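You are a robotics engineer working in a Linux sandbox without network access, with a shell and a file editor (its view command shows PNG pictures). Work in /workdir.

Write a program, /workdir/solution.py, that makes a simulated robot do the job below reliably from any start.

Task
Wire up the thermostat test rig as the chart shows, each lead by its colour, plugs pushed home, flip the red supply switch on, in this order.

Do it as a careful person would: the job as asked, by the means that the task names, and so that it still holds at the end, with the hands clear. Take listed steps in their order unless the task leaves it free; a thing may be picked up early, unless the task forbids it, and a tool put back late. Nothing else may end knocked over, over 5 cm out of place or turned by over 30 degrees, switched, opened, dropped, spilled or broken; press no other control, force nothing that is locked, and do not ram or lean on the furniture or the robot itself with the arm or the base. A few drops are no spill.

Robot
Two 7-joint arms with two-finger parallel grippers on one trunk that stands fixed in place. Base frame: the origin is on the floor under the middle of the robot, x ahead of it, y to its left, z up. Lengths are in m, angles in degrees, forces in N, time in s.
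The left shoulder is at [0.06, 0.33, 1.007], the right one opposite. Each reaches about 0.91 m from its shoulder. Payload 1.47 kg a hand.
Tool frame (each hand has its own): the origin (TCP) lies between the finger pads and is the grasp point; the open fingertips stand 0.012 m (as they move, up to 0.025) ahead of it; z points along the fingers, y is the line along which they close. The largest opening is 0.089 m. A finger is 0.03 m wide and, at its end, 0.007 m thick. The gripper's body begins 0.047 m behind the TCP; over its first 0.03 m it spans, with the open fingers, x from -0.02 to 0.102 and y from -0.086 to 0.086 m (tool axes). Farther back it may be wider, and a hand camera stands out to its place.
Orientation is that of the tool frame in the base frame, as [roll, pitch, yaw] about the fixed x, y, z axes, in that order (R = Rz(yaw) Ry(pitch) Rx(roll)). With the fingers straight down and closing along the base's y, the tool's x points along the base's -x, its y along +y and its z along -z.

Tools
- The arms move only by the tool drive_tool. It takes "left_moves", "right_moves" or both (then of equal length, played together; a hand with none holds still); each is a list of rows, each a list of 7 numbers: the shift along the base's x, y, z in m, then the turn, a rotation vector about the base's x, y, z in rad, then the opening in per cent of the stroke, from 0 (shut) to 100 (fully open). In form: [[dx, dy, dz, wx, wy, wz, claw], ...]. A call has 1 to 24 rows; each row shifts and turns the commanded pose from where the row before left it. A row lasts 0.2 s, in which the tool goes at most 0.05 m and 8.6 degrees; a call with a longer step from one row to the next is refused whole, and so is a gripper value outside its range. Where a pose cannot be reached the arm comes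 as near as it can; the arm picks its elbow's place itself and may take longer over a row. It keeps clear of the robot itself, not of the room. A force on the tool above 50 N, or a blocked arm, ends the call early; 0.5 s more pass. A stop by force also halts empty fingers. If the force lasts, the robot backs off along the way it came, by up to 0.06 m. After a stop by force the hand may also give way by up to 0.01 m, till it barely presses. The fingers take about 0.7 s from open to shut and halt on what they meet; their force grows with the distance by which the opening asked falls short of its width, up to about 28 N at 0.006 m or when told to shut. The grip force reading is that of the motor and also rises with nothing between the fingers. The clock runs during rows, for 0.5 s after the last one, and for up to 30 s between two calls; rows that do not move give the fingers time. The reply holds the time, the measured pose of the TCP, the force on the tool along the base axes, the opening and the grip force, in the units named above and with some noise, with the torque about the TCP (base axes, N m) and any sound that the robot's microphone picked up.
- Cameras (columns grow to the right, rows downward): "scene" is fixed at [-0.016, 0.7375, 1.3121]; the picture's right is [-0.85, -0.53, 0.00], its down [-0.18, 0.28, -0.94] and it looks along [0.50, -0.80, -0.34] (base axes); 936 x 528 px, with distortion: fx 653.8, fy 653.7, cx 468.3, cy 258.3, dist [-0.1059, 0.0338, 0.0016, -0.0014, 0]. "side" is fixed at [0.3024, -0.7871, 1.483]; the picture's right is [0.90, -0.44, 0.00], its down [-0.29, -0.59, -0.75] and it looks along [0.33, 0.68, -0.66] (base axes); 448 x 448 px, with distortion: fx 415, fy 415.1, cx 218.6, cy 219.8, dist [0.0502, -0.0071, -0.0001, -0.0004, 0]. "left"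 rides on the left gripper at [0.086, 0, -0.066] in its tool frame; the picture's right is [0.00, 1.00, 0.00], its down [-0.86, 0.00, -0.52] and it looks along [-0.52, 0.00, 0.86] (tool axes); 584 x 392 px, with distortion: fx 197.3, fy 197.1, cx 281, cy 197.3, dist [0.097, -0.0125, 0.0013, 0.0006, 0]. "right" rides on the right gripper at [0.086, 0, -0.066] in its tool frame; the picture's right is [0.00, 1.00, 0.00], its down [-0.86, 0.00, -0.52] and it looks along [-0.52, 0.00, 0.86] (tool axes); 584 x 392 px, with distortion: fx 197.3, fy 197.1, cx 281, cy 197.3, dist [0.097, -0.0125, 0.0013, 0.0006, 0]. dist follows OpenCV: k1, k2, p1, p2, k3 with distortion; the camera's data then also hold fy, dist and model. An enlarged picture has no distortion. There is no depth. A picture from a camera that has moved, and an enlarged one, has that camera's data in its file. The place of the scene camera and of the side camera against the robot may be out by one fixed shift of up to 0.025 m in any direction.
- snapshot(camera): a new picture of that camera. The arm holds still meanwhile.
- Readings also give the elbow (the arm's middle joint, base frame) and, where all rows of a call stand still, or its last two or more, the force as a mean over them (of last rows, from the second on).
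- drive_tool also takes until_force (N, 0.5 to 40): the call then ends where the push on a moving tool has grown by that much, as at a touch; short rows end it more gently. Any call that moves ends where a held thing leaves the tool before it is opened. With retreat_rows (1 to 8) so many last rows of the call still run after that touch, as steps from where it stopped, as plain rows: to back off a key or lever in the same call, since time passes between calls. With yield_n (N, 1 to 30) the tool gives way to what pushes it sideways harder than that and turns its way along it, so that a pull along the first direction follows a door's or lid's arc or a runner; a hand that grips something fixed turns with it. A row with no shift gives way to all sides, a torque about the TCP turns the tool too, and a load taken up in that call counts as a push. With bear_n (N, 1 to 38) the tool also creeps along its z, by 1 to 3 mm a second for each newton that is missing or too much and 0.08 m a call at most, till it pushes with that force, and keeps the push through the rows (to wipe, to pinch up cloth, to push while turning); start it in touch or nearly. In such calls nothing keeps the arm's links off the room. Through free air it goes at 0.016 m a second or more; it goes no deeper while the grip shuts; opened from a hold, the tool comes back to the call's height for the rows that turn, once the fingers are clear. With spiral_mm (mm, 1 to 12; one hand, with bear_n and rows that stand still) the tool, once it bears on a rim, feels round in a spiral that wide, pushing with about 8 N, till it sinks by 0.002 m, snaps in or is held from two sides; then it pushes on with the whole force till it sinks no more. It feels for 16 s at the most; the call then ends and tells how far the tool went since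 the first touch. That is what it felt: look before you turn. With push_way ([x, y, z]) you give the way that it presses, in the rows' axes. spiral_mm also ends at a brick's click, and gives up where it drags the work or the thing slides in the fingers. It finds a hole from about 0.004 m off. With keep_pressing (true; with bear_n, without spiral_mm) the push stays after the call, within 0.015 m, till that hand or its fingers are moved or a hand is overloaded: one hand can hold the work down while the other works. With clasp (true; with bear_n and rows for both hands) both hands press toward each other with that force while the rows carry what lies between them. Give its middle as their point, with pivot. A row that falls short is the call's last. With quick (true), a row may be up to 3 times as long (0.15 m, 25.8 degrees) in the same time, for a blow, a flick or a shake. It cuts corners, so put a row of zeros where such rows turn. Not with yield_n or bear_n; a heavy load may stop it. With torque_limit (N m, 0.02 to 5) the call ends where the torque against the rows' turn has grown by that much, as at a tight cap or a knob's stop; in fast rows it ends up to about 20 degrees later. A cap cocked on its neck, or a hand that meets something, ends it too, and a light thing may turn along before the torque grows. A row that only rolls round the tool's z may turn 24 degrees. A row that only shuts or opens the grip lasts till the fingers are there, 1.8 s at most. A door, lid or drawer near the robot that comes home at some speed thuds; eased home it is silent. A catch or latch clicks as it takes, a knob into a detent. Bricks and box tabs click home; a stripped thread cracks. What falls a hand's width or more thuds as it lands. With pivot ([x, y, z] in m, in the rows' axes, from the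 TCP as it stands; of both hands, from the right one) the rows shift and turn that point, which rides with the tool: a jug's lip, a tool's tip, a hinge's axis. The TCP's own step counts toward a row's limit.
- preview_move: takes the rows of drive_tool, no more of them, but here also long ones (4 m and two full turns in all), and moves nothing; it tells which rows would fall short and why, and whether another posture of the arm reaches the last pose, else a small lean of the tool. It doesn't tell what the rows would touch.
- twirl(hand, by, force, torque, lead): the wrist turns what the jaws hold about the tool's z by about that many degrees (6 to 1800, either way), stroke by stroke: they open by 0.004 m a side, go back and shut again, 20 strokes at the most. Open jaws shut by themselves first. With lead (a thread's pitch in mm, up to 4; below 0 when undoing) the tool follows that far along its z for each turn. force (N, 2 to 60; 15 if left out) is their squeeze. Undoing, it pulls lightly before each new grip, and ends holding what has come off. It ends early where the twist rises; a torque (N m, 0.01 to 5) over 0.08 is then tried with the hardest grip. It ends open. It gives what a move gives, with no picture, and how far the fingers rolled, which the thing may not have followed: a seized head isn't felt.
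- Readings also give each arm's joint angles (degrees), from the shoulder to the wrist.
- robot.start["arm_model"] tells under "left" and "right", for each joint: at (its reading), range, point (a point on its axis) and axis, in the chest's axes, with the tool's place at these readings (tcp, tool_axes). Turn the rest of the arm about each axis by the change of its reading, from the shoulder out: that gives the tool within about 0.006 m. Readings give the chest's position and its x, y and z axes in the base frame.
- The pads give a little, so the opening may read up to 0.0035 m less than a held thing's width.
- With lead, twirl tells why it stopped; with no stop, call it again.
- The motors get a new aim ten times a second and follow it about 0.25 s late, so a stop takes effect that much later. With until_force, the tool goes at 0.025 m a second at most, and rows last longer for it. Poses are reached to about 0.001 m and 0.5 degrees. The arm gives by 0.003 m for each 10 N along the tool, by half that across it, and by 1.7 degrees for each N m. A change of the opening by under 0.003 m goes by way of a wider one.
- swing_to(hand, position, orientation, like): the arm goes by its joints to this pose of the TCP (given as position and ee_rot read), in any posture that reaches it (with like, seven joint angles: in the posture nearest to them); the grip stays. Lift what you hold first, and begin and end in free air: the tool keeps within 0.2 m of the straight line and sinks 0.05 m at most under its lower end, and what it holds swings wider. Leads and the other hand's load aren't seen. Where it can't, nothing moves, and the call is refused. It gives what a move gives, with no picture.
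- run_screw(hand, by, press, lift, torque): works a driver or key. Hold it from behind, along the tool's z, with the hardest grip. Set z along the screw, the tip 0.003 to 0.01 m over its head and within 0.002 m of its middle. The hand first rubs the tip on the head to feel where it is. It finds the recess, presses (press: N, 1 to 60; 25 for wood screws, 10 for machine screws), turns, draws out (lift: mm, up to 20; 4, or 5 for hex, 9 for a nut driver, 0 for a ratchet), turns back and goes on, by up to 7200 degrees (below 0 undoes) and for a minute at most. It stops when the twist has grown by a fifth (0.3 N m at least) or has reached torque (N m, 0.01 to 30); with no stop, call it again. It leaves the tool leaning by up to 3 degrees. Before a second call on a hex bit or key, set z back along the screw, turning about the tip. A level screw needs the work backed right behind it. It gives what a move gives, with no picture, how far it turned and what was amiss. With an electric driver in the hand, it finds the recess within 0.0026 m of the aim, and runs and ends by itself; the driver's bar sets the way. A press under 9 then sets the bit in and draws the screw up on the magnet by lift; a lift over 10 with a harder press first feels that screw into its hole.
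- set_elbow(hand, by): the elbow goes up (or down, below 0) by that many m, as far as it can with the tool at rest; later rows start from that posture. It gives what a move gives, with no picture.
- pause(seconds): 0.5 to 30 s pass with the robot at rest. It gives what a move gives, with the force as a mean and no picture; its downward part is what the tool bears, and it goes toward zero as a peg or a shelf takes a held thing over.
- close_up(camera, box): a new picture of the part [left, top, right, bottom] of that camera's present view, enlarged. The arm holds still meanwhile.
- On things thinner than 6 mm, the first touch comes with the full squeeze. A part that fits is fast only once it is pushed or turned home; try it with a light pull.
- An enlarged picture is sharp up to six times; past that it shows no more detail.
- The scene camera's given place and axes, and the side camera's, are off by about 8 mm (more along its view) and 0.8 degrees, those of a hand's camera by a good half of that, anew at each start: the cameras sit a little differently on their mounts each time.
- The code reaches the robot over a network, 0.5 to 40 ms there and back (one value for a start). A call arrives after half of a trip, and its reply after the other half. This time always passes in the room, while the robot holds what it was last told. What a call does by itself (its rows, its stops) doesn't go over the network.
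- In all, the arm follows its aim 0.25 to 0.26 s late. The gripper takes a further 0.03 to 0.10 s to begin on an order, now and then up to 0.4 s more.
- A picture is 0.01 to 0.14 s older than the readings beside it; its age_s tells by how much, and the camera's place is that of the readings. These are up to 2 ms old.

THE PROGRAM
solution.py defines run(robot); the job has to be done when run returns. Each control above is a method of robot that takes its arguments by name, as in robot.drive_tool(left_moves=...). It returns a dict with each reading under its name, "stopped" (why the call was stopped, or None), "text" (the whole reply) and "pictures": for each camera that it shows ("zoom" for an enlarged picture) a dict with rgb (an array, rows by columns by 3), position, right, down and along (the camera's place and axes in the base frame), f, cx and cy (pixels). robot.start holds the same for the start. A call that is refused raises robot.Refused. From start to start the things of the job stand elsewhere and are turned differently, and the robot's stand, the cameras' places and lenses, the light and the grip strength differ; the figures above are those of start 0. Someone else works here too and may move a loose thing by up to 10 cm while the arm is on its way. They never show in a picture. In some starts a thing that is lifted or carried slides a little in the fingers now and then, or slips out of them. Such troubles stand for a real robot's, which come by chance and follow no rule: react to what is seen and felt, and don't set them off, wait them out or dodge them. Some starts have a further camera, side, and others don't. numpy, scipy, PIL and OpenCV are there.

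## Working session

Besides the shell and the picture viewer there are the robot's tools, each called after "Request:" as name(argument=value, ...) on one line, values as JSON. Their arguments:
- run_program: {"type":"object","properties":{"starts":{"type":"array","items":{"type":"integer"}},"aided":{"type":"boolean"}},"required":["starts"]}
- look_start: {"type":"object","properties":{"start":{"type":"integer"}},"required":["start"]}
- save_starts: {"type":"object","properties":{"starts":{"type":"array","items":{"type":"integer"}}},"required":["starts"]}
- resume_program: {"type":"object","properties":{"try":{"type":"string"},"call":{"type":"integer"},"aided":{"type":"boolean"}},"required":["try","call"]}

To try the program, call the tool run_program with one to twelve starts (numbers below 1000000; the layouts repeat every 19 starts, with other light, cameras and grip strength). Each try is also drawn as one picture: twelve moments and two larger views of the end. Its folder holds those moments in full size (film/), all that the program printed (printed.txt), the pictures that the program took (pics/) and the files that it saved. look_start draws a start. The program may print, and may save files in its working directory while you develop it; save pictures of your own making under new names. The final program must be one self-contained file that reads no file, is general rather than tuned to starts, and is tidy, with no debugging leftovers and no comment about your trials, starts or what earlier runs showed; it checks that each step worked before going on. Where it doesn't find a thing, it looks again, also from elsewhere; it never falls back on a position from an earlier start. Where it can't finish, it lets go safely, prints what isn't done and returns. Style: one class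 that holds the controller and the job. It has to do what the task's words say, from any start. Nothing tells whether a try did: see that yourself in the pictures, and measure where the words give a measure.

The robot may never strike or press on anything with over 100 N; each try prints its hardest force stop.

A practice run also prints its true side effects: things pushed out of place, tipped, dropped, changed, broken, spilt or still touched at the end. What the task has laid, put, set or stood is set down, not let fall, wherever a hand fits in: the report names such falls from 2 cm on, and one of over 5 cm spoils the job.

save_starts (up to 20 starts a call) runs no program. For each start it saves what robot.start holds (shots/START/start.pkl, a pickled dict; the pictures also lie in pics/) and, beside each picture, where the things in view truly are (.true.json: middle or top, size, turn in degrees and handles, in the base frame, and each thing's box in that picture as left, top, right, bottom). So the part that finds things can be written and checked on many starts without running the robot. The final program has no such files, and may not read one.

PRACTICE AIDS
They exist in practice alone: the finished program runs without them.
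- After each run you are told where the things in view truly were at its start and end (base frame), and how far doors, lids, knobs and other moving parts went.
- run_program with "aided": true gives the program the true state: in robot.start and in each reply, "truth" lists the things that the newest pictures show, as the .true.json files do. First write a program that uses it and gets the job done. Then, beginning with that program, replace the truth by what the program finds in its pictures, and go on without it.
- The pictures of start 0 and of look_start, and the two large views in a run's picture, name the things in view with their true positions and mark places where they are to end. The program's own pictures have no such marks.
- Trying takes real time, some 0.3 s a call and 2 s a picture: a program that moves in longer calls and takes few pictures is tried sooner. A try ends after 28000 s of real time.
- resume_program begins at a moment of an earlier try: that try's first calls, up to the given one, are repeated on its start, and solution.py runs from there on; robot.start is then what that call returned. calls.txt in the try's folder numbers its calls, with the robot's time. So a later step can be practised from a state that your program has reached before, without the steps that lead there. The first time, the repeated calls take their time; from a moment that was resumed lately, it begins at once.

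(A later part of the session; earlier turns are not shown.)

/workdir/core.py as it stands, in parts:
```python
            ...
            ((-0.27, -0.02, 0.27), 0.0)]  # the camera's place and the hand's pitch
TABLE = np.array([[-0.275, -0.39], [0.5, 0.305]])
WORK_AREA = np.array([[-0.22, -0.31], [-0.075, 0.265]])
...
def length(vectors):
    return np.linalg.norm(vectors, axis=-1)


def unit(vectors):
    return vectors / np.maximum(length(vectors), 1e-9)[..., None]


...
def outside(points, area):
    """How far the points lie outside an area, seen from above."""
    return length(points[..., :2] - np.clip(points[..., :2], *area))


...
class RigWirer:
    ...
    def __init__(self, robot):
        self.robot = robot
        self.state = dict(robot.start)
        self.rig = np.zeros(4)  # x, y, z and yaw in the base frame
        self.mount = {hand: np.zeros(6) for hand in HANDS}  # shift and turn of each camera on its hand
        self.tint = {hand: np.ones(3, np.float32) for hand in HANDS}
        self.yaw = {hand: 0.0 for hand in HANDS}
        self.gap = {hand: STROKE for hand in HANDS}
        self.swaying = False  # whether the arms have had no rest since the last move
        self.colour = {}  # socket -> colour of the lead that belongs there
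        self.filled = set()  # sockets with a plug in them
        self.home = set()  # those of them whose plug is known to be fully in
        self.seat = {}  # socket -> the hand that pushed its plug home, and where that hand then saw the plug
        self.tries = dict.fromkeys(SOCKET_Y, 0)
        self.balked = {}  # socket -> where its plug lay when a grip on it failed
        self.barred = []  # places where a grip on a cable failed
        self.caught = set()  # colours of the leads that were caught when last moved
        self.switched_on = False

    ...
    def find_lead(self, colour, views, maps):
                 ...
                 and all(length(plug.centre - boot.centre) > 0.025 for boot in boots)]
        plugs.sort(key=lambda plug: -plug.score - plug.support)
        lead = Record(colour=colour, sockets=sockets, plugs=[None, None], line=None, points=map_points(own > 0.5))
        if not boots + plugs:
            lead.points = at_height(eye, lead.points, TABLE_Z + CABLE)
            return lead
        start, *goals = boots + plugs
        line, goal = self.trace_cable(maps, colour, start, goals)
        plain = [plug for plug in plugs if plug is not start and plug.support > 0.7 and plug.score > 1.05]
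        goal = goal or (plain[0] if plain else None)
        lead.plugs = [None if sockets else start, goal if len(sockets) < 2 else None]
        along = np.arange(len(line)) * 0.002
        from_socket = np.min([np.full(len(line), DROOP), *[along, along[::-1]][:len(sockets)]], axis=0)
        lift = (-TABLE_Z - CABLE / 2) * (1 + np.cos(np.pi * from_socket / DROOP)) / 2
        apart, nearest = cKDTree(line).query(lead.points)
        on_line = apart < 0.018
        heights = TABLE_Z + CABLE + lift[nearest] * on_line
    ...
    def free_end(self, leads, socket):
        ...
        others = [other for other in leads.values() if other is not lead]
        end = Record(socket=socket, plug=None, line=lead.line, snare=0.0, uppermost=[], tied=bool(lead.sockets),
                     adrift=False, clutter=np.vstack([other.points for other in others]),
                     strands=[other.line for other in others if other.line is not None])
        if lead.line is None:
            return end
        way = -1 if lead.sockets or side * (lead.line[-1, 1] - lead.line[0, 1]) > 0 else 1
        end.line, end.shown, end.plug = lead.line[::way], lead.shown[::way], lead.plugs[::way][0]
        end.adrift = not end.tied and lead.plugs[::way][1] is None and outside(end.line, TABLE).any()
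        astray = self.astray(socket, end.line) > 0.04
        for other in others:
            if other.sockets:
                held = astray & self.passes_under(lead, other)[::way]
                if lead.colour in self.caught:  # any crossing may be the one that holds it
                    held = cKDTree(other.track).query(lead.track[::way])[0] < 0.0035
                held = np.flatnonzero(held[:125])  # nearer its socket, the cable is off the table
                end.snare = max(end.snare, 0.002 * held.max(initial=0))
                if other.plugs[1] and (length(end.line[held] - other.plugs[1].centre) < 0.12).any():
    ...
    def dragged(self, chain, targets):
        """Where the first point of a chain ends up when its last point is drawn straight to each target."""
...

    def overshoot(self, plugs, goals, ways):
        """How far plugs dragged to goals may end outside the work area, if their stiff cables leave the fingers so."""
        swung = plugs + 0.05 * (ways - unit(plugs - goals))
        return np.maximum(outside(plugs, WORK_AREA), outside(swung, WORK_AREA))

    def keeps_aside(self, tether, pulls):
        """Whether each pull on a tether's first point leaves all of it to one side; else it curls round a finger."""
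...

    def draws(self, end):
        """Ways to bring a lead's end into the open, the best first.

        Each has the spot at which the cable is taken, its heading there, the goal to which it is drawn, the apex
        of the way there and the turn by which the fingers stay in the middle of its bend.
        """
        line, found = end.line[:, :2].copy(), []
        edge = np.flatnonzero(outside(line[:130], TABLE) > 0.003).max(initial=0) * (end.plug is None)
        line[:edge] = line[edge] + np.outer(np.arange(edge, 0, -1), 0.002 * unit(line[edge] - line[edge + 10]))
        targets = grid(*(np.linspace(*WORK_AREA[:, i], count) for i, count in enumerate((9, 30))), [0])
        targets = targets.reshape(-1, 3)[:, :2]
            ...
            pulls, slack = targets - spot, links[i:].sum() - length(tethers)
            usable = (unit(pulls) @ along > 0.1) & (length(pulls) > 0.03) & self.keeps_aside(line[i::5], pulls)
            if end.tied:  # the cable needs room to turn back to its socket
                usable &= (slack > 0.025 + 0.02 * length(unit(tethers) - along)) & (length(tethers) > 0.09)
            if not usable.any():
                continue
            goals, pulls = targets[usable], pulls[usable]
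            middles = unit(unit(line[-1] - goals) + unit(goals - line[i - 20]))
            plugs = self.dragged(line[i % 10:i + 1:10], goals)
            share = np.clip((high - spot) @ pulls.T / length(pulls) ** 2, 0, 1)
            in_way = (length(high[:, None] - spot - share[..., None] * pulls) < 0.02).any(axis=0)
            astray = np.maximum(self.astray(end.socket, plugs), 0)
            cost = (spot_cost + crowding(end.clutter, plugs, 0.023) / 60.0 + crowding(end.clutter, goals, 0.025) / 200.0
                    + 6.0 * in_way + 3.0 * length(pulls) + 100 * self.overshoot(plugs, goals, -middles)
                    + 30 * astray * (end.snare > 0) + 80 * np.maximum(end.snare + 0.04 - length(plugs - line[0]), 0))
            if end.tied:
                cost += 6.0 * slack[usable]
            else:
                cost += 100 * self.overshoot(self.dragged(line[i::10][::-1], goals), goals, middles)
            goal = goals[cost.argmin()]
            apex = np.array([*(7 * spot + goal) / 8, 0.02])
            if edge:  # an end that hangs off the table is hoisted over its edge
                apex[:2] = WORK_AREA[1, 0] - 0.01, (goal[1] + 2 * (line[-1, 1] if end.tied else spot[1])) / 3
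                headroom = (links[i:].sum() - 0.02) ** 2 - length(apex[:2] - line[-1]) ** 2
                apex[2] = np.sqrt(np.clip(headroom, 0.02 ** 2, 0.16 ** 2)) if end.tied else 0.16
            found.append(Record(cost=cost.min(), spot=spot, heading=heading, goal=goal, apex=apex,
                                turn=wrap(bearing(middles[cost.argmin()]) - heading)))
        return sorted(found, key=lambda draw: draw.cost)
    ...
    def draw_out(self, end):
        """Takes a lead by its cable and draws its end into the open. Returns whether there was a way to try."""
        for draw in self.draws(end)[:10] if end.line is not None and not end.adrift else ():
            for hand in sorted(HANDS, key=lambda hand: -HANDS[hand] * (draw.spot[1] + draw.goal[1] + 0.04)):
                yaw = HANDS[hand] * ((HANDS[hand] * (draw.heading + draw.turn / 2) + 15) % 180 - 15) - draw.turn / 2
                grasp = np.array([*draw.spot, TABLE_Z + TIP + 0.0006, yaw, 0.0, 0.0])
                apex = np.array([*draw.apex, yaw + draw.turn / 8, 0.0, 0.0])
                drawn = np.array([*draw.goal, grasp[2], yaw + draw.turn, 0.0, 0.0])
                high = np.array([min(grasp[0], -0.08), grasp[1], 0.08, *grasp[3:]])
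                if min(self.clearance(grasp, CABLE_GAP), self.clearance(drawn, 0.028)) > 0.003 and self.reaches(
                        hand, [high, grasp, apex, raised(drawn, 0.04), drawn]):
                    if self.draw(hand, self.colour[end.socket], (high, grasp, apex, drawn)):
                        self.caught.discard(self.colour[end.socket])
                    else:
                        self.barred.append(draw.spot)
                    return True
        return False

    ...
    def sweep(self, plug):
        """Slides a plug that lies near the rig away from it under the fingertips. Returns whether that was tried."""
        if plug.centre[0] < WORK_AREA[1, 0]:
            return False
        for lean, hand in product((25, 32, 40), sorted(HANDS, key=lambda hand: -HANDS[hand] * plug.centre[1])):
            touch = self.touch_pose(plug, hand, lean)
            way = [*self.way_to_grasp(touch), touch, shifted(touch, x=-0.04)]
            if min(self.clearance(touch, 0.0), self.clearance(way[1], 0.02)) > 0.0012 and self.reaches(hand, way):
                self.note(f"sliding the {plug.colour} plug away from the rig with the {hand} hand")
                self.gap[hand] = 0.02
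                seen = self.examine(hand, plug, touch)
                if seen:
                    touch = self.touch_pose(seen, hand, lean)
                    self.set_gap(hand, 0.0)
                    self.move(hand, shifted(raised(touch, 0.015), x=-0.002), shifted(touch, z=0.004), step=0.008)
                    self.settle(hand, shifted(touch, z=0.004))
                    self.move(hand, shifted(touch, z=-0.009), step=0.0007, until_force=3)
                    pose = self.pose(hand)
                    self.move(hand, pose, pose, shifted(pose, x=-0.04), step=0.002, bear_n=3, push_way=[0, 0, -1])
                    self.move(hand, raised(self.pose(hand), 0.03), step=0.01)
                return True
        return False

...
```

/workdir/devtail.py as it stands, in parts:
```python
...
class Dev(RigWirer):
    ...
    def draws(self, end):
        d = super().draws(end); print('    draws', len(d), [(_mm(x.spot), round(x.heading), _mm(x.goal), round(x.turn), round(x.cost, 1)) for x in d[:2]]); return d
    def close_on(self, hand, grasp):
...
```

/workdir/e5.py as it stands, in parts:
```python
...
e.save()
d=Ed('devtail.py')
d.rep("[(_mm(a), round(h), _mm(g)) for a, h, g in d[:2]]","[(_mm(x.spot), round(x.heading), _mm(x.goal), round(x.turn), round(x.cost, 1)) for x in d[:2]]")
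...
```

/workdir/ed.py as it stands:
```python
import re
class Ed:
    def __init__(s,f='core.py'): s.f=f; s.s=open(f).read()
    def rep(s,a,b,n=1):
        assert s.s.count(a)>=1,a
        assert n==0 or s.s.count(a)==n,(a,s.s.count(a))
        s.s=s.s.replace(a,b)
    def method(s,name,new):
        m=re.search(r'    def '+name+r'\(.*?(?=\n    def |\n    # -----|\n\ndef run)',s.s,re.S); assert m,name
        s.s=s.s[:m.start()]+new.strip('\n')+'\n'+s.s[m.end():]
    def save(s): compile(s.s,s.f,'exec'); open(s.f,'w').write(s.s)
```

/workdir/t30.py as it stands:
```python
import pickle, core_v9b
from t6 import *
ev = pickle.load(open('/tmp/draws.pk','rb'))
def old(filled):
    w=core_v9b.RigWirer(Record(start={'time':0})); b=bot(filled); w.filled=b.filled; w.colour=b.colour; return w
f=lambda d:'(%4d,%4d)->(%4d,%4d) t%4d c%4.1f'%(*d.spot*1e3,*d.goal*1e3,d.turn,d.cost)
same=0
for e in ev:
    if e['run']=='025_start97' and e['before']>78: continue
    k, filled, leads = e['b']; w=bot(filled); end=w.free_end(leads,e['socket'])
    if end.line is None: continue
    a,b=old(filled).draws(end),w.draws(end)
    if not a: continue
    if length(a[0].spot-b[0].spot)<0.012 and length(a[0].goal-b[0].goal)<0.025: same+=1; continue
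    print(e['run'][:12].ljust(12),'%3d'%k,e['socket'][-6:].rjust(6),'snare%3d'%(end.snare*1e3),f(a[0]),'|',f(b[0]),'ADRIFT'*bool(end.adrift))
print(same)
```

View /workdir/view/a.png

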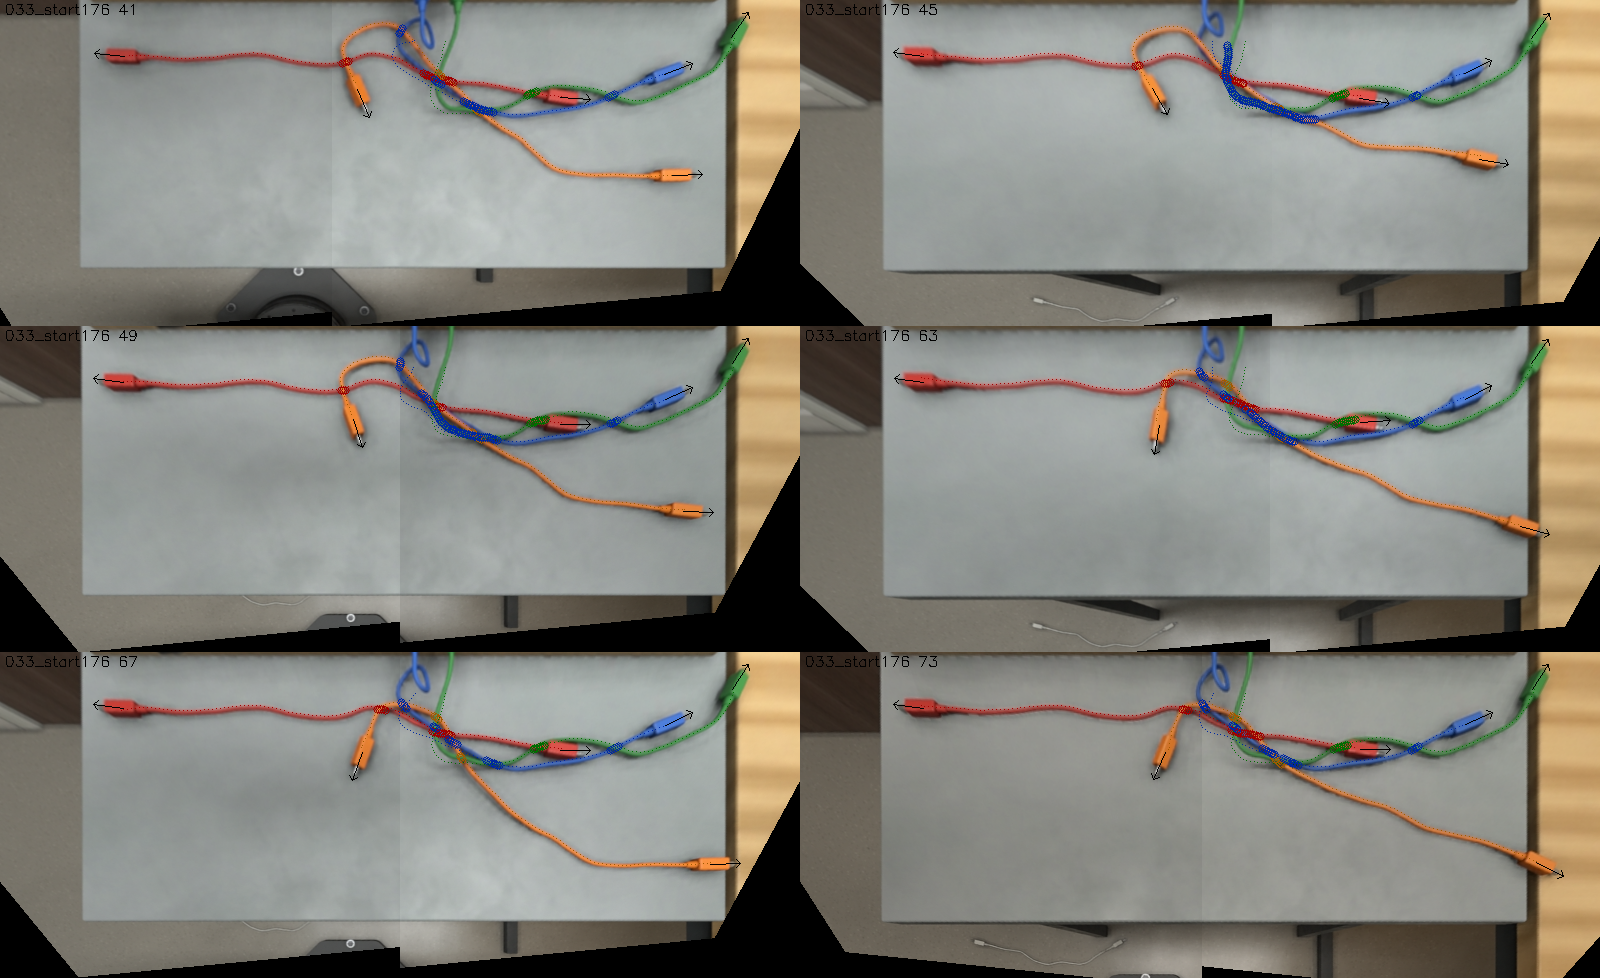

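```bash
cd /workdir; cat > /tmp/e.py <<'EOF'
from ed import Ed
import re
e=Ed()
e.rep('''    def overshoot(self, plugs, goals, ways):
        """How far plugs dragged to goals may end outside the work area, if their stiff cables leave the fingers so."""
        swung = plugs + 0.05 * (ways - unit(plugs - goals))
        return np.maximum(outside(plugs, WORK_AREA), outside(swung, WORK_AREA))

''','')
e.rep('''    def draws(self, end):
        """Ways to bring a lead's end into the open, the best first.
''','''    def draws(self, end, stride):
        """Ways to bring a lead's end into the open, stride past what holds it down, the best first.
''')
e.rep('''            plugs = self.dragged(line[i % 10:i + 1:10], goals)
''','''            plugs = self.dragged(line[i % 10:i + 1:10], goals)
            swung = plugs + 0.05 * (unit(goals - plugs) - middles)  # the stiff cable follows the fingers' turn
            overshoot = np.maximum(outside(plugs, WORK_AREA), outside(swung, WORK_AREA))
''')
e.rep('''                    + 6.0 * in_way + 3.0 * length(pulls) + 100 * self.overshoot(plugs, goals, -middles)
                    + 30 * astray * (end.snare > 0) + 80 * np.maximum(end.snare + 0.04 - length(plugs - line[0]), 0))
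            if end.tied:
                cost += 6.0 * slack[usable]
            else:
                cost += 100 * self.overshoot(self.dragged(line[i::10][::-1], goals), goals, middles)
''','''                    + 6.0 * in_way + 3.0 * length(pulls) + 100 * overshoot + 30 * astray * (end.snare > 0)
                    + 80 * np.maximum(end.snare + stride - length(plugs - line[0]), 0))
            if end.tied:
                cost += 6.0 * slack[usable]
            else:  # the lead's other end has to stay on the table
                cost += 100 * outside(self.dragged(line[i::10][::-1], goals), TABLE + [[0.04], [-0.04]])
''')
e.rep('''        for draw in self.draws(end)[:10] if end.line is not None and not end.adrift else ():
''','''        if end.line is None or end.adrift:
            return False
        place, stride = self.drawn.get(end.socket, (np.inf, 0.0))
        stride = min(stride + 0.04, 0.16) if length(place - end.line[0]) < 0.015 else 0.04
        self.drawn[end.socket] = end.line[0], stride
        for draw in self.draws(end, stride)[:10]:
''')
e.rep('''        self.barred = []  # places where a grip on a cable failed
''','''        self.drawn = {}  # socket -> where its plug lay before the last draw, and how far that was to move it
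        self.barred = []  # places where a grip on a cable failed
''')
e.rep('''        if plug.centre[0] < WORK_AREA[1, 0]:
            return False
''','''        if plug.centre[0] < -0.12:
            return False
''')
e.rep('''        end.adrift = not end.tied and lead.plugs[::way][1] is None and outside(end.line, TABLE).any()
''','''        if not end.tied and lead.plugs[::way][1] is None:
            end.adrift = end.plug.score > PLAIN and outside(end.line, TABLE).any()
''')
e.rep("plug.support > 0.7 and plug.score > 1.05]","plug.support > 0.7 and plug.score > PLAIN]")
e.rep('''TABLE = np.array([[-0.275''','''PLAIN = 1.05  # a spot on the map with a higher score is a plug beyond doubt
TABLE = np.array([[-0.275''')
e.save()
d=Ed('devtail.py'); d.rep("def draws(self, end):","def draws(self, end, stride):"); d.rep("super().draws(end); print('    draws', len(d),","super().draws(end, stride); print('    draws', len(d), round(stride, 2),"); d.save()
EOF
PYTHONPATH=. python3 /tmp/e.py; sed -i 's/w.draws(end)$/w.draws(end,0.04)/' t30.py; python3 t30.py | tail -30; sed -n 66,82p core.py
```

```text
025_start147  67  POWER snare  0 (-247, 191)->(-220, 265) t -51 c 7.5 | (-169, 215)->(-111, 146) t  60 c10.2 
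025_start81   73  PROBE snare  0 (-199, 152)->(-220, 185) t -30 c 0.5 | (-195, 162)->(-183, 205) t -43 c 1.3 
025_start92   60  PROBE snare160 (-178, -25)->(-165, 245) t -44 c 5.6 | (-178, -25)->(-147, 265) t -50 c 5.7 
025_start97   74  PROBE snare 32 (-187, -64)->(-220, 205) t -19 c 3.9 | (-187, -64)->(-165, 225) t -32 c 4.8 
027_start116  88  PROBE snare 76 (-154,-110)->(-220, 165) t -21 c 7.9 | (-125,  -4)->(-147, 126) t -35 c 8.3 
027_start128  40    FAN snare  0 ( -38,-307)->(-165,-310) t -10 c 1.0 | ( -38,-307)->(-165,-250) t -22 c 1.1 
027_start147  54  ALARM snare  0 (-221, -98)->(-129,  46) t -59 c 1.9 | (-231,-116)->( -75,-171) t -28 c 4.2 
028_start114  35    FAN snare  0 ( -35,-298)->(-147,-310) t  -2 c 0.7 | ( -35,-298)->(-201,-250) t -17 c 1.1 
028_start114  56    FAN snare  0 (-173,-128)->(-220, 106) t -78 c 4.9 | (-176,-118)->(-220, -32) t -43 c 6.3 
028_start39   39 HEATER snare  0 ( -35,-244)->(-129,-270) t   7 c 0.8 | ( -45,-227)->(-147,-270) t   2 c 0.8 
028_start51   28    FAN snare  0 ( -36,-270)->(-129,-310) t   7 c 0.7 | ( -54,-246)->(-220,-250) t -18 c 0.9 
030_start106  32    FAN snare  0 ( -44,-271)->(-201,-310) t  -5 c 0.8 | ( -71,-241)->(-147,-270) t -10 c 1.3 
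030_start133  41 HEATER snare 44 (-212, -12)->(-147,  66) t -41 c 0.7 | (-181,  12)->( -75,  86) t -41 c 0.7 
030_start166  61    FAN snare  0 (-206,-133)->(-220, -32) t -28 c 0.8 | (-215,-151)->(-129,-151) t -28 c 1.1 
030_start185  52    FAN snare  0 (-217,-152)->(-220, -32) t -38 c 0.9 | (-220,-172)->(-129,-151) t -41 c 1.1 
030_start55   82  PROBE snare  0 (-208, 147)->(-220, 205) t -46 c 0.6 | (-184,  72)->(-201, 106) t -54 c 1.4 
031_start154  94  PROBE snare 40 (-158, -61)->(-220, 205) t -40 c 4.9 | (-158, -61)->(-183, 225) t -49 c 5.1 
031_start176  76    FAN snare  0 (-196, -98)->(-220,   7) t -47 c 4.0 | (-196, -98)->(-220, -72) t -28 c 4.4 
031_start204  44    FAN snare  0 (-218,-154)->(-220, -32) t -38 c 0.9 | (-222,-174)->(-129,-151) t -41 c 1.3 
133
DROOP = 0.185  # length over which a cable comes down from its socket to the table, as seen on the map

# The hands.
HANDS = {"left": 1, "right": -1}
DOWN = np.diag([-1.0, 1.0, -1.0])
LENS = np.array([0.0868, 0.0, -0.066])
STROKE = 0.0889
TIP = 0.025
FINGER = 0.015  # half width
CARRY_Z = 0.007
CABLE_GAP = 0.015
TUG = 5.0  # a lead that takes more force than this to move is caught

# The map of the table, 1 mm to the pixel, the places from which it is made, the table's corners and those of
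# the part where things are laid.
MAP_X = np.arange(-0.330, -0.004, 0.001)
MAP_Y = np.arange(-0.420, 0.380, 0.001)
```

```bash
cd /workdir; cp core.py core_v10.py; cat core.py devtail.py > solution.py; python3 -c "import solution"
```

```text
(no output)
```

Request:
run_program(starts=[214,233,252,223,242,211,209,207,216,205,218,212])

```text
start 214: the program ran to its end; ended at 884 s after 591 calls; force stops 0; side effects: none; picture: runs/034_start214/film.png
truly, at the start (base frame, m): red lead middle [0.51, -0.099, 0.744]; red plug middle [0.546, 0.117, 0.746], turned 86.0 degrees; red plug middle [0.486, -0.314, 0.747], turned 99.0 degrees; white lead middle [0.355, -0.109, 0.744]; white plug middle [0.371, 0.112, 0.746], turned -2.0 degrees; white plug middle [0.361, -0.33, 0.746], turned 159.0 degrees; orange lead middle [0.364, -0.114, 0.743]; orange plug middle [0.33, 0.1, 0.746], turned 126.0 degrees; orange plug middle [0.41, -0.328, 0.746], turned 132.0 degrees; blue lead middle [0.459, -0.205, 0.743]; blue plug middle [0.385, -0.002, 0.746], turned 119.0 degrees; blue plug middle [0.487, -0.422, 0.746], turned 115.0 degrees; green lead middle [0.489, -0.129, 0.743]; green plug middle [0.442, 0.085, 0.746], turned 125.0 degrees; green plug middle [0.54, -0.343, 0.746], turned 74.0 degrees; red supply switch middle [0.609, 0.078, 0.825], turned to -12.0 degrees (shut -12.0, open 12.0)
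truly, at the end (base frame, m): red lead middle [0.465, 0.023, 0.762]; red plug middle [0.565, 0.078, 0.785], turned -161.0 degrees; red plug middle [0.565, -0.079, 0.786], turned 90.0 degrees; white lead middle [0.465, -0.046, 0.762]; white plug middle [0.567, -0.013, 0.786], turned -122.0 degrees; white plug middle [0.568, -0.112, 0.786], turned -90.0 degrees; orange lead middle [0.462, -0.181, 0.766]; orange plug middle [0.565, -0.145, 0.785], turned -175.0 degrees; orange plug middle [0.565, -0.282, 0.785], turned -7.0 degrees; blue lead middle [0.491, -0.233, 0.759]; blue plug middle [0.565, -0.178, 0.786], turned 3.0 degrees; blue plug middle [0.565, -0.365, 0.786], turned -90.0 degrees; green lead middle [0.499, -0.282, 0.766]; green plug middle [0.565, -0.211, 0.786], turned 154.0 degrees; green plug middle [0.565, -0.44, 0.786], turned 86.0 degrees; red supply switch middle [0.611, 0.078, 0.825], turned to 12.0 degrees (shut -12.0, open 12.0)
truly, parts that move: red supply switch turns from -12 (shut) to 12 (open) degrees: -12 at the start, -12 to 12 on the way, 12 at the end
                                                                                                                                                                                                                                                                                                                                                                                                                                                                                                                                                                                                                                                                                                                                                                                                                                                                                                                                                                                                                                                                                                                                                                                                                                                                                                                                           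                                                                                                                                                                                                                                                                                                                                                                                                                                                                                                                                                                                                                                                                                                                                                                                                                                                                                                                                                                                                                                                                                                                                                                               
RESULT home 10 switch True tries [1, 1, 1, 1, 1, 4, 2, 2, 1, 2] pics 112

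start 233: the program ran to its end; ended at 997 s after 669 calls; force stops 0; side effects: none; picture: runs/034_start233/film.png
truly, at the start (base frame, m): red lead middle [0.51, -0.099, 0.744]; red plug middle [0.546, 0.117, 0.746], turned 86.0 degrees; red plug middle [0.486, -0.314, 0.747], turned 99.0 degrees; white lead middle [0.355, -0.109, 0.744]; white plug middle [0.371, 0.112, 0.746], turned -2.0 degrees; white plug middle [0.361, -0.33, 0.746], turned 159.0 degrees; orange lead middle [0.364, -0.114, 0.743]; orange plug middle [0.33, 0.1, 0.746], turned 126.0 degrees; orange plug middle [0.41, -0.328, 0.746], turned 132.0 degrees; blue lead middle [0.459, -0.205, 0.743]; blue plug middle [0.385, -0.002, 0.746], turned 119.0 degrees; blue plug middle [0.487, -0.422, 0.746], turned 115.0 degrees; green lead middle [0.489, -0.129, 0.743]; green plug middle [0.442, 0.085, 0.746], turned 125.0 degrees; green plug middle [0.54, -0.343, 0.746], turned 74.0 degrees; red supply switch middle [0.609, 0.078, 0.825], turned to -12.0 degrees (shut -12.0, open 12.0)
truly, at the end (base frame, m): red lead middle [0.464, 0.019, 0.76]; red plug middle [0.565, 0.078, 0.786], turned -146.0 degrees; red plug middle [0.565, -0.079, 0.785], turned -4.0 degrees; white lead middle [0.47, -0.039, 0.764]; white plug middle [0.567, -0.013, 0.786], turned -170.0 degrees; white plug middle [0.567, -0.112, 0.786], turned 142.0 degrees; orange lead middle [0.462, -0.181, 0.765]; orange plug middle [0.565, -0.145, 0.786], turned 177.0 degrees; orange plug middle [0.565, -0.282, 0.786], turned 0.0 degrees; blue lead middle [0.491, -0.232, 0.76]; blue plug middle [0.565, -0.178, 0.786], turned -25.0 degrees; blue plug middle [0.565, -0.364, 0.786], turned -92.0 degrees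; green lead middle [0.492, -0.283, 0.767]; green plug middle [0.565, -0.21, 0.786], turned -104.0 degrees; green plug middle [0.565, -0.441, 0.786], turned 88.0 degrees; red supply switch middle [0.611, 0.078, 0.825], turned to 12.0 degrees (shut -12.0, open 12.0)
truly, parts that move: red supply switch turns from -12 (shut) to 12 (open) degrees: -12 at the start, -12 to 12 on the way, 12 at the end
                                                                                                                                                                                                                                                                                                                                                                                                                                                                                                                                                                                                                                                                                                                                                                                                                                                                                                                                                                                                                                                                                                                                                                                                                                                                                                                                                                                                                                                                                                                                                                                                                                                                                                                                                                                                                                                                                                                                                                                                                                                                          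                                                                                                                                                                                                                                                                                                                                                                                                                                                
RESULT home 10 switch True tries [1, 1, 1, 1, 1, 4, 2, 3, 1, 2] pics 127

start 252: the program ran to its end; ended at 987 s after 661 calls; force stops 0; side effects: none; picture: runs/034_start252/film.png
truly, at the start (base frame, m): red lead middle [0.51, -0.099, 0.744]; red plug middle [0.546, 0.117, 0.746], turned 86.0 degrees; red plug middle [0.486, -0.314, 0.747], turned 99.0 degrees; white lead middle [0.355, -0.109, 0.744]; white plug middle [0.371, 0.112, 0.746], turned -2.0 degrees; white plug middle [0.361, -0.33, 0.746], turned 159.0 degrees; orange lead middle [0.364, -0.114, 0.743]; orange plug middle [0.33, 0.1, 0.746], turned 126.0 degrees; orange plug middle [0.41, -0.328, 0.746], turned 132.0 degrees; blue lead middle [0.459, -0.205, 0.743]; blue plug middle [0.385, -0.002, 0.746], turned 119.0 degrees; blue plug middle [0.487, -0.422, 0.746], turned 115.0 degrees; green lead middle [0.489, -0.129, 0.743]; green plug middle [0.442, 0.085, 0.746], turned 125.0 degrees; green plug middle [0.54, -0.343, 0.746], turned 74.0 degrees; red supply switch middle [0.609, 0.078, 0.825], turned to -12.0 degrees (shut -12.0, open 12.0)
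truly, at the end (base frame, m): red lead middle [0.461, 0.019, 0.768]; red plug middle [0.565, 0.078, 0.786], turned -150.0 degrees; red plug middle [0.565, -0.079, 0.786], turned 90.0 degrees; white lead middle [0.463, -0.046, 0.762]; white plug middle [0.567, -0.013, 0.786], turned -145.0 degrees; white plug middle [0.567, -0.112, 0.786], turned -90.0 degrees; orange lead middle [0.462, -0.181, 0.767]; orange plug middle [0.565, -0.145, 0.786], turned -150.0 degrees; orange plug middle [0.565, -0.282, 0.786], turned 28.0 degrees; blue lead middle [0.493, -0.227, 0.763]; blue plug middle [0.565, -0.178, 0.786], turned -55.0 degrees; blue plug middle [0.565, -0.364, 0.786], turned -93.0 degrees; green lead middle [0.495, -0.282, 0.766]; green plug middle [0.565, -0.21, 0.786], turned 126.0 degrees; green plug middle [0.565, -0.441, 0.786], turned 88.0 degrees; red supply switch middle [0.611, 0.078, 0.825], turned to 12.0 degrees (shut -12.0, open 12.0)
truly, parts that move: red supply switch turns from -12 (shut) to 12 (open) degrees: -12 at the start, -12 to 12 on the way, 12 at the end
                                                                                                                                                                                                                                                                                                                                                                                                                                                                                                                                                                                                                                                                                                                                                                                                                                                                                                                                                                                                                                                                                                                                                                                                                                                                                                                                         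                                                                                                                                                                                                                                                                                                                                                                                                                                                                                                                                                                                                                                                                                                                                                                                                                                                                                                                                                                                                                                                                                                                                                                                 
RESULT home 10 switch True tries [1, 1, 1, 1, 1, 3, 2, 3, 1, 2] pics 121

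start 223: the program ran to its end; ended at 778 s after 527 calls; force stops 0; side effects: none; picture: runs/034_start223/film.png
truly, at the start (base frame, m): red lead middle [0.58, -0.211, 0.745]; red plug middle [0.549, 0.003, 0.746], turned 120.0 degrees; red plug middle [0.587, -0.43, 0.746], turned -176.0 degrees; white lead middle [0.437, -0.213, 0.743]; white plug middle [0.439, 0.009, 0.746], turned 103.0 degrees; white plug middle [0.434, -0.436, 0.746], turned 95.0 degrees; orange lead middle [0.586, -0.12, 0.743]; orange plug middle [0.616, 0.09, 0.746], turned 43.0 degrees; orange plug middle [0.545, -0.332, 0.746], turned 168.0 degrees; blue lead middle [0.624, -0.127, 0.744]; blue plug middle [0.573, 0.084, 0.746], turned 140.0 degrees; blue plug middle [0.633, -0.346, 0.746], turned 126.0 degrees; green lead middle [0.492, -0.118, 0.743]; green plug middle [0.5, 0.101, 0.746], turned 107.0 degrees; green plug middle [0.482, -0.339, 0.746], turned 96.0 degrees; red supply switch middle [0.709, 0.078, 0.825], turned to -12.0 degrees (shut -12.0, open 12.0)
truly, at the end (base frame, m): red lead middle [0.613, -0.068, 0.771]; red plug middle [0.665, 0.077, 0.786], turned -163.0 degrees; red plug middle [0.665, -0.08, 0.786], turned 92.0 degrees; white lead middle [0.551, -0.059, 0.763]; white plug middle [0.667, -0.013, 0.786], turned -141.0 degrees; white plug middle [0.667, -0.112, 0.786], turned 10.0 degrees; orange lead middle [0.625, -0.154, 0.766]; orange plug middle [0.665, -0.145, 0.786], turned 174.0 degrees; orange plug middle [0.665, -0.281, 0.786], turned -94.0 degrees; blue lead middle [0.561, -0.262, 0.758]; blue plug middle [0.665, -0.178, 0.785], turned 168.0 degrees; blue plug middle [0.665, -0.365, 0.786], turned -86.0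 degrees; green lead middle [0.59, -0.288, 0.771]; green plug middle [0.665, -0.211, 0.786], turned -60.0 degrees; green plug middle [0.665, -0.442, 0.786], turned -100.0 degrees; red supply switch middle [0.711, 0.078, 0.825], turned to 12.0 degrees (shut -12.0, open 12.0)
truly, parts that move: red supply switch turns from -12 (shut) to 12 (open) degrees: -12 at the start, -12 to 12 on the way, 12 at the end
                                                                                                                                                                                                                                                                                                                                                                                                                                                                                                                                                                                                                                                                                                                                                                                                                                                                                                                                                                                                                                                                                                                                                                                                                                                                                                                                                                                                                                                                                                                                                                                                                                                                                                                                                                                                                                                                                                                                                                                                                                                                 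                                                                                                                                                                                                                                                                                                                                                                                                                                                          
RESULT home 10 switch True tries [1, 1, 1, 2, 3, 1, 1, 1, 1, 1] pics 98

start 242: the program ran to its end; ended at 1039 s after 700 calls; force stops 0; side effects: none; picture: runs/034_start242/film.png
truly, at the start (base frame, m): red lead middle [0.58, -0.211, 0.745]; red plug middle [0.549, 0.003, 0.746], turned 120.0 degrees; red plug middle [0.587, -0.43, 0.746], turned -176.0 degrees; white lead middle [0.437, -0.213, 0.743]; white plug middle [0.439, 0.009, 0.746], turned 103.0 degrees; white plug middle [0.434, -0.436, 0.746], turned 95.0 degrees; orange lead middle [0.586, -0.12, 0.743]; orange plug middle [0.616, 0.09, 0.746], turned 43.0 degrees; orange plug middle [0.545, -0.332, 0.746], turned 168.0 degrees; blue lead middle [0.624, -0.127, 0.744]; blue plug middle [0.573, 0.084, 0.746], turned 140.0 degrees; blue plug middle [0.633, -0.346, 0.746], turned 126.0 degrees; green lead middle [0.492, -0.118, 0.743]; green plug middle [0.5, 0.101, 0.746], turned 107.0 degrees; green plug middle [0.482, -0.339, 0.746], turned 96.0 degrees; red supply switch middle [0.709, 0.078, 0.825], turned to -12.0 degrees (shut -12.0, open 12.0)
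truly, at the end (base frame, m): red lead middle [0.603, -0.059, 0.764]; red plug middle [0.665, 0.078, 0.786], turned -111.0 degrees; red plug middle [0.665, -0.079, 0.786], turned -110.0 degrees; white lead middle [0.551, -0.059, 0.763]; white plug middle [0.667, -0.013, 0.786], turned -149.0 degrees; white plug middle [0.667, -0.112, 0.786], turned 36.0 degrees; orange lead middle [0.604, -0.144, 0.761]; orange plug middle [0.665, -0.144, 0.786], turned -93.0 degrees; orange plug middle [0.665, -0.28, 0.786], turned -34.0 degrees; blue lead middle [0.565, -0.252, 0.759]; blue plug middle [0.665, -0.178, 0.786], turned 102.0 degrees; blue plug middle [0.665, -0.365, 0.786], turned 15.0 degrees; green lead middle [0.596, -0.282, 0.771]; green plug middle [0.665, -0.21, 0.786], turned -121.0 degrees; green plug middle [0.665, -0.442, 0.786], turned -51.0 degrees; red supply switch middle [0.711, 0.078, 0.825], turned to 12.0 degrees (shut -12.0, open 12.0)
truly, parts that move: red supply switch turns from -12 (shut) to 12 (open) degrees: -12 at the start, -12 to 12 on the way, 12 at the end
                                                                                                                                                                                                                                                                                                                                                                                                                                                                                                                                                                                                                                                                                                                                                                                                                                                                                                                                                                                                                                                                                                                                                                                                                                                                                                                                       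                                                                                                                                                                                                                                                                                                                                                                                                                                                                                                                                                                                                                                                                                                                                                                                                                                                                                                                                                                                                                                                                                                                                                                                   
RESULT home 10 switch True tries [1, 1, 1, 1, 4, 1, 1, 6, 1, 1] pics 131

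start 211: the program ran to its end; ended at 829 s after 559 calls; force stops 0; side effects: none; picture: runs/034_start211/film.png
truly, at the start (base frame, m): red lead middle [0.554, -0.218, 0.743]; red plug middle [0.553, -0.001, 0.747], turned 102.0 degrees; red plug middle [0.539, -0.437, 0.746], turned 100.0 degrees; white lead middle [0.449, -0.221, 0.743]; white plug middle [0.42, -0.005, 0.747], turned 113.0 degrees; white plug middle [0.446, -0.443, 0.746], turned 166.0 degrees; orange lead middle [0.562, -0.126, 0.744]; orange plug middle [0.563, 0.093, 0.746], turned 123.0 degrees; orange plug middle [0.571, -0.346, 0.746], turned 98.0 degrees; blue lead middle [0.627, -0.193, 0.743]; blue plug middle [0.624, 0.027, 0.746], turned 116.0 degrees; blue plug middle [0.629, -0.413, 0.746], turned 115.0 degrees; green lead middle [0.459, -0.108, 0.744]; green plug middle [0.445, 0.11, 0.746], turned 178.0 degrees; green plug middle [0.472, -0.327, 0.746], turned 4.0 degrees; red supply switch middle [0.709, 0.078, 0.825], turned to -12.0 degrees (shut -12.0, open 12.0)
truly, at the end (base frame, m): red lead middle [0.558, 0.007, 0.763]; red plug middle [0.665, 0.078, 0.786], turned -167.0 degrees; red plug middle [0.665, -0.079, 0.786], turned -90.0 degrees; white lead middle [0.559, -0.044, 0.764]; white plug middle [0.667, -0.013, 0.786], turned -115.0 degrees; white plug middle [0.667, -0.112, 0.786], turned -90.0 degrees; orange lead middle [0.561, -0.187, 0.761]; orange plug middle [0.665, -0.145, 0.786], turned -104.0 degrees; orange plug middle [0.665, -0.282, 0.786], turned 50.0 degrees; blue lead middle [0.558, -0.272, 0.762]; blue plug middle [0.665, -0.178, 0.786], turned -92.0 degrees; blue plug middle [0.665, -0.365, 0.786], turned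 50.0 degrees; green lead middle [0.566, -0.311, 0.766]; green plug middle [0.665, -0.211, 0.786], turned -153.0 degrees; green plug middle [0.665, -0.442, 0.786], turned 79.0 degrees; red supply switch middle [0.711, 0.078, 0.825], turned to 12.0 degrees (shut -12.0, open 12.0)
truly, parts that move: red supply switch turns from -12 (shut) to 12 (open) degrees: -12 at the start, -12 to 12 on the way, 12 at the end
                                                                                                                                                                                                                                                                                                                                                                                                                                                                                                                                                                                                                                                                                                                                                                                                                                                                                                                                                                                                                                                                                                                                                                                                                                                                                                                                                                                                                                                                                                                                                                                                                                                                                                                                                                                                                                                                                                                                                                                                                                                            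                                                                                                                                                                                                                                                                                                                                                                                                                                                              
RESULT home 10 switch True tries [1, 1, 1, 1, 2, 2, 1, 2, 1, 2] pics 103

start 209: the program ran to its end; ended at 809 s after 542 calls; force stops 0; side effects: none; picture: runs/034_start209/film.png
truly, at the start (base frame, m): red lead middle [0.625, -0.165, 0.743]; red plug middle [0.634, 0.055, 0.746], turned 93.0 degrees; red plug middle [0.616, -0.386, 0.746], turned 111.0 degrees; white lead middle [0.491, -0.255, 0.743]; white plug middle [0.489, -0.033, 0.746], turned 104.0 degrees; white plug middle [0.491, -0.477, 0.746], turned 96.0 degrees; orange lead middle [0.585, -0.162, 0.743]; orange plug middle [0.596, 0.058, 0.746], turned 123.0 degrees; orange plug middle [0.573, -0.382, 0.746], turned 107.0 degrees; blue lead middle [0.676, -0.241, 0.743]; blue plug middle [0.67, -0.021, 0.746], turned 117.0 degrees; blue plug middle [0.682, -0.461, 0.746], turned 116.0 degrees; green lead middle [0.643, -0.237, 0.743]; green plug middle [0.641, -0.017, 0.746], turned 110.0 degrees; green plug middle [0.644, -0.457, 0.746], turned 99.0 degrees; red supply switch middle [0.759, 0.028, 0.825], turned to -12.0 degrees (shut -12.0, open 12.0)
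truly, at the end (base frame, m): red lead middle [0.61, -0.038, 0.759]; red plug middle [0.715, 0.028, 0.785], turned -164.0 degrees; red plug middle [0.715, -0.129, 0.786], turned -11.0 degrees; white lead middle [0.601, -0.109, 0.762]; white plug middle [0.717, -0.063, 0.786], turned -108.0 degrees; white plug middle [0.717, -0.162, 0.785], turned 16.0 degrees; orange lead middle [0.603, -0.263, 0.763]; orange plug middle [0.715, -0.195, 0.786], turned 140.0 degrees; orange plug middle [0.715, -0.332, 0.785], turned 6.0 degrees; blue lead middle [0.609, -0.315, 0.761]; blue plug middle [0.715, -0.228, 0.786], turned -107.0 degrees; blue plug middle [0.715, -0.415, 0.786], turned -36.0 degrees; green lead middle [0.613, -0.376, 0.763]; green plug middle [0.715, -0.261, 0.786], turned 158.0 degrees; green plug middle [0.715, -0.492, 0.786], turned 1.0 degrees; red supply switch middle [0.761, 0.028, 0.825], turned to 12.0 degrees (shut -12.0, open 12.0)
truly, parts that move: red supply switch turns from -12 (shut) to 12 (open) degrees: -12 at the start, -12 to 12 on the way, 12 at the end
                                                                                                                                                                                                                                                                                                                                                                                                                                                                                                                                                                                                                                                                                                                                                                                                                                                                                                                                                                                                                                                                                                                                                                                                                                                                                                                                          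                                                                                                                                                                                                                                                                                                                                                                                                                                                                                                                                                                                                                                                                                                                                                                                                                                                                                                                                                                                                                                                                                                                                                                                
RESULT home 10 switch True tries [1, 1, 1, 1, 4, 1, 1, 2, 1, 1] pics 102

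start 207: the program ran to its end; ended at 841 s after 569 calls; force stops 0; side effects: none; picture: runs/034_start207/film.png
truly, at the start (base frame, m): red lead middle [0.529, -0.072, 0.743]; red plug middle [0.519, 0.148, 0.746], turned 98.0 degrees; red plug middle [0.537, -0.292, 0.746], turned 90.0 degrees; white lead middle [0.413, -0.062, 0.743]; white plug middle [0.408, 0.16, 0.746], turned 151.0 degrees; white plug middle [0.418, -0.285, 0.746], turned 92.0 degrees; orange lead middle [0.496, -0.118, 0.743]; orange plug middle [0.488, 0.102, 0.746], turned 128.0 degrees; orange plug middle [0.503, -0.339, 0.746], turned 112.0 degrees; blue lead middle [0.546, -0.143, 0.743]; blue plug middle [0.541, 0.077, 0.746], turned 116.0 degrees; blue plug middle [0.55, -0.364, 0.746], turned 117.0 degrees; green lead middle [0.423, -0.182, 0.743]; green plug middle [0.444, 0.037, 0.746], turned 45.0 degrees; green plug middle [0.4, -0.401, 0.746], turned 15.0 degrees; red supply switch middle [0.659, 0.128, 0.825], turned to -12.0 degrees (shut -12.0, open 12.0)
truly, at the end (base frame, m): red lead middle [0.51, 0.064, 0.76]; red plug middle [0.615, 0.128, 0.786], turned 157.0 degrees; red plug middle [0.615, -0.029, 0.786], turned -61.0 degrees; white lead middle [0.525, 0.025, 0.768]; white plug middle [0.617, 0.037, 0.786], turned 129.0 degrees; white plug middle [0.617, -0.062, 0.786], turned 90.0 degrees; orange lead middle [0.506, -0.148, 0.762]; orange plug middle [0.615, -0.095, 0.786], turned 180.0 degrees; orange plug middle [0.615, -0.232, 0.785], turned -20.0 degrees; blue lead middle [0.508, -0.222, 0.761]; blue plug middle [0.615, -0.128, 0.786], turned -176.0 degrees; blue plug middle [0.615, -0.315, 0.786], turned 25.0 degrees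; green lead middle [0.52, -0.252, 0.768]; green plug middle [0.615, -0.161, 0.786], turned -108.0 degrees; green plug middle [0.615, -0.391, 0.786], turned -50.0 degrees; red supply switch middle [0.661, 0.128, 0.825], turned to 12.0 degrees (shut -12.0, open 12.0)
truly, parts that move: red supply switch turns from -12 (shut) to 12 (open) degrees: -12 at the start, -12 to 12 on the way, 12 at the end
                                                                                                                                                                                                                                                                                                                                                                                                                                                                                                                                                                                                                                                                                                                                                                                                                                                                                                                                                                                                                                                                                                                                                                                                                                                                                                                                                                                                                                                                                                                                                                                                                                                                                                                                                                                                                                                                                                                                                                                                                                                                         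                                                                                                                                                                                                                                                                                                                                                                                                                                                 
RESULT home 10 switch True tries [1, 1, 1, 1, 1, 1, 1, 2, 1, 4] pics 106

start 216: the program ran to its end; ended at 742 s after 502 calls; force stops 0; side effects: none; picture: runs/034_start216/film.png
truly, at the start (base frame, m): red lead middle [0.554, -0.069, 0.743]; red plug middle [0.575, 0.151, 0.746], turned 93.0 degrees; red plug middle [0.532, -0.288, 0.746], turned 146.0 degrees; white lead middle [0.394, -0.185, 0.743]; white plug middle [0.381, 0.037, 0.746], turned 107.0 degrees; white plug middle [0.406, -0.407, 0.746], turned 99.0 degrees; orange lead middle [0.493, -0.063, 0.743]; orange plug middle [0.511, 0.156, 0.746], turned 125.0 degrees; orange plug middle [0.473, -0.282, 0.746], turned 107.0 degrees; blue lead middle [0.508, -0.166, 0.744]; blue plug middle [0.446, 0.043, 0.746], turned 123.0 degrees; blue plug middle [0.531, -0.384, 0.746], turned 54.0 degrees; green lead middle [0.424, -0.102, 0.743]; green plug middle [0.435, 0.117, 0.746], turned 110.0 degrees; green plug middle [0.413, -0.323, 0.746], turned 96.0 degrees; red supply switch middle [0.659, 0.128, 0.825], turned to -12.0 degrees (shut -12.0, open 12.0)
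truly, at the end (base frame, m): red lead middle [0.506, 0.057, 0.76]; red plug middle [0.615, 0.128, 0.785], turned -132.0 degrees; red plug middle [0.615, -0.029, 0.786], turned -95.0 degrees; white lead middle [0.501, -0.009, 0.762]; white plug middle [0.617, 0.037, 0.786], turned -108.0 degrees; white plug middle [0.617, -0.062, 0.785], turned -8.0 degrees; orange lead middle [0.504, -0.156, 0.762]; orange plug middle [0.615, -0.095, 0.786], turned -169.0 degrees; orange plug middle [0.615, -0.232, 0.786], turned -42.0 degrees; blue lead middle [0.508, -0.222, 0.762]; blue plug middle [0.615, -0.128, 0.786], turned 172.0 degrees; blue plug middle [0.615, -0.315, 0.786], turned -133.0 degrees; green lead middle [0.514, -0.275, 0.768]; green plug middle [0.615, -0.161, 0.786], turned -21.0 degrees; green plug middle [0.615, -0.392, 0.786], turned 157.0 degrees; red supply switch middle [0.661, 0.128, 0.825], turned to 12.0 degrees (shut -12.0, open 12.0)
truly, parts that move: red supply switch turns from -12 (shut) to 12 (open) degrees: -12 at the start, -12 to 12 on the way, 12 at the end
                                                                                                                                                                                                                                                                                                                                                                                                                                                                                                                                                                                                                                                                                                                                                                                                                                                                                                                                                                                                                                                                                                                                                                                                                                                                                                                                       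                                                                                                                                                                                                                                                                                                                                                                                                                                                                                                                                                                                                                                                                                                                                                                                                                                                                                                                                                                                                                                                                                                                                                                                    
RESULT home 10 switch True tries [1, 1, 1, 1, 1, 3, 1, 2, 1, 1] pics 98

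start 205: the program ran to its end; ended at 680 s after 478 calls; force stops 0; side effects: none; picture: runs/034_start205/film.png
truly, at the start (base frame, m): red lead middle [0.52, -0.147, 0.743]; red plug middle [0.521, 0.073, 0.746], turned 95.0 degrees; red plug middle [0.518, -0.367, 0.746], turned 113.0 degrees; white lead middle [0.402, -0.125, 0.743]; white plug middle [0.391, 0.097, 0.746], turned 106.0 degrees; white plug middle [0.412, -0.348, 0.746], turned 98.0 degrees; orange lead middle [0.476, -0.149, 0.743]; orange plug middle [0.472, 0.071, 0.746], turned 127.0 degrees; orange plug middle [0.479, -0.37, 0.746], turned 111.0 degrees; blue lead middle [0.552, -0.083, 0.743]; blue plug middle [0.544, 0.137, 0.746], turned 118.0 degrees; blue plug middle [0.559, -0.303, 0.746], turned 116.0 degrees; green lead middle [0.433, -0.051, 0.743]; green plug middle [0.432, 0.169, 0.746], turned 110.0 degrees; green plug middle [0.434, -0.271, 0.746], turned 99.0 degrees; red supply switch middle [0.659, 0.128, 0.825], turned to -12.0 degrees (shut -12.0, open 12.0)
truly, at the end (base frame, m): red lead middle [0.505, 0.053, 0.762]; red plug middle [0.615, 0.128, 0.786], turned 164.0 degrees; red plug middle [0.615, -0.029, 0.786], turned -54.0 degrees; white lead middle [0.501, -0.009, 0.763]; white plug middle [0.617, 0.037, 0.786], turned 160.0 degrees; white plug middle [0.618, -0.062, 0.786], turned -63.0 degrees; orange lead middle [0.503, -0.158, 0.762]; orange plug middle [0.615, -0.095, 0.786], turned -111.0 degrees; orange plug middle [0.615, -0.232, 0.785], turned 1.0 degrees; blue lead middle [0.508, -0.219, 0.763]; blue plug middle [0.615, -0.128, 0.786], turned -1.0 degrees; blue plug middle [0.615, -0.315, 0.786], turned -111.0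 degrees; green lead middle [0.513, -0.279, 0.765]; green plug middle [0.615, -0.161, 0.786], turned -175.0 degrees; green plug middle [0.615, -0.392, 0.786], turned 34.0 degrees; red supply switch middle [0.661, 0.128, 0.825], turned to 12.0 degrees (shut -12.0, open 12.0)
truly, parts that move: red supply switch turns from -12 (shut) to 12 (open) degrees: -12 at the start, -12 to 12 on the way, 12 at the end
                                                                                                                                                                                                                                                                                                                                                                                                                                                                                                                                                                                                                                                                                                                                                                                                                                                                                                                                                                                                                                                                                                                                                                                                                                                                                                                                                                                                                                                                                                                                                                                                                                                                                                                                                                                                                                                                                                                                                                                                                                                                 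                                                                                                                                                                                                                                                                                                                                                                                                                                                          
RESULT home 10 switch True tries [1, 1, 1, 1, 1, 1, 1, 2, 1, 1] pics 90

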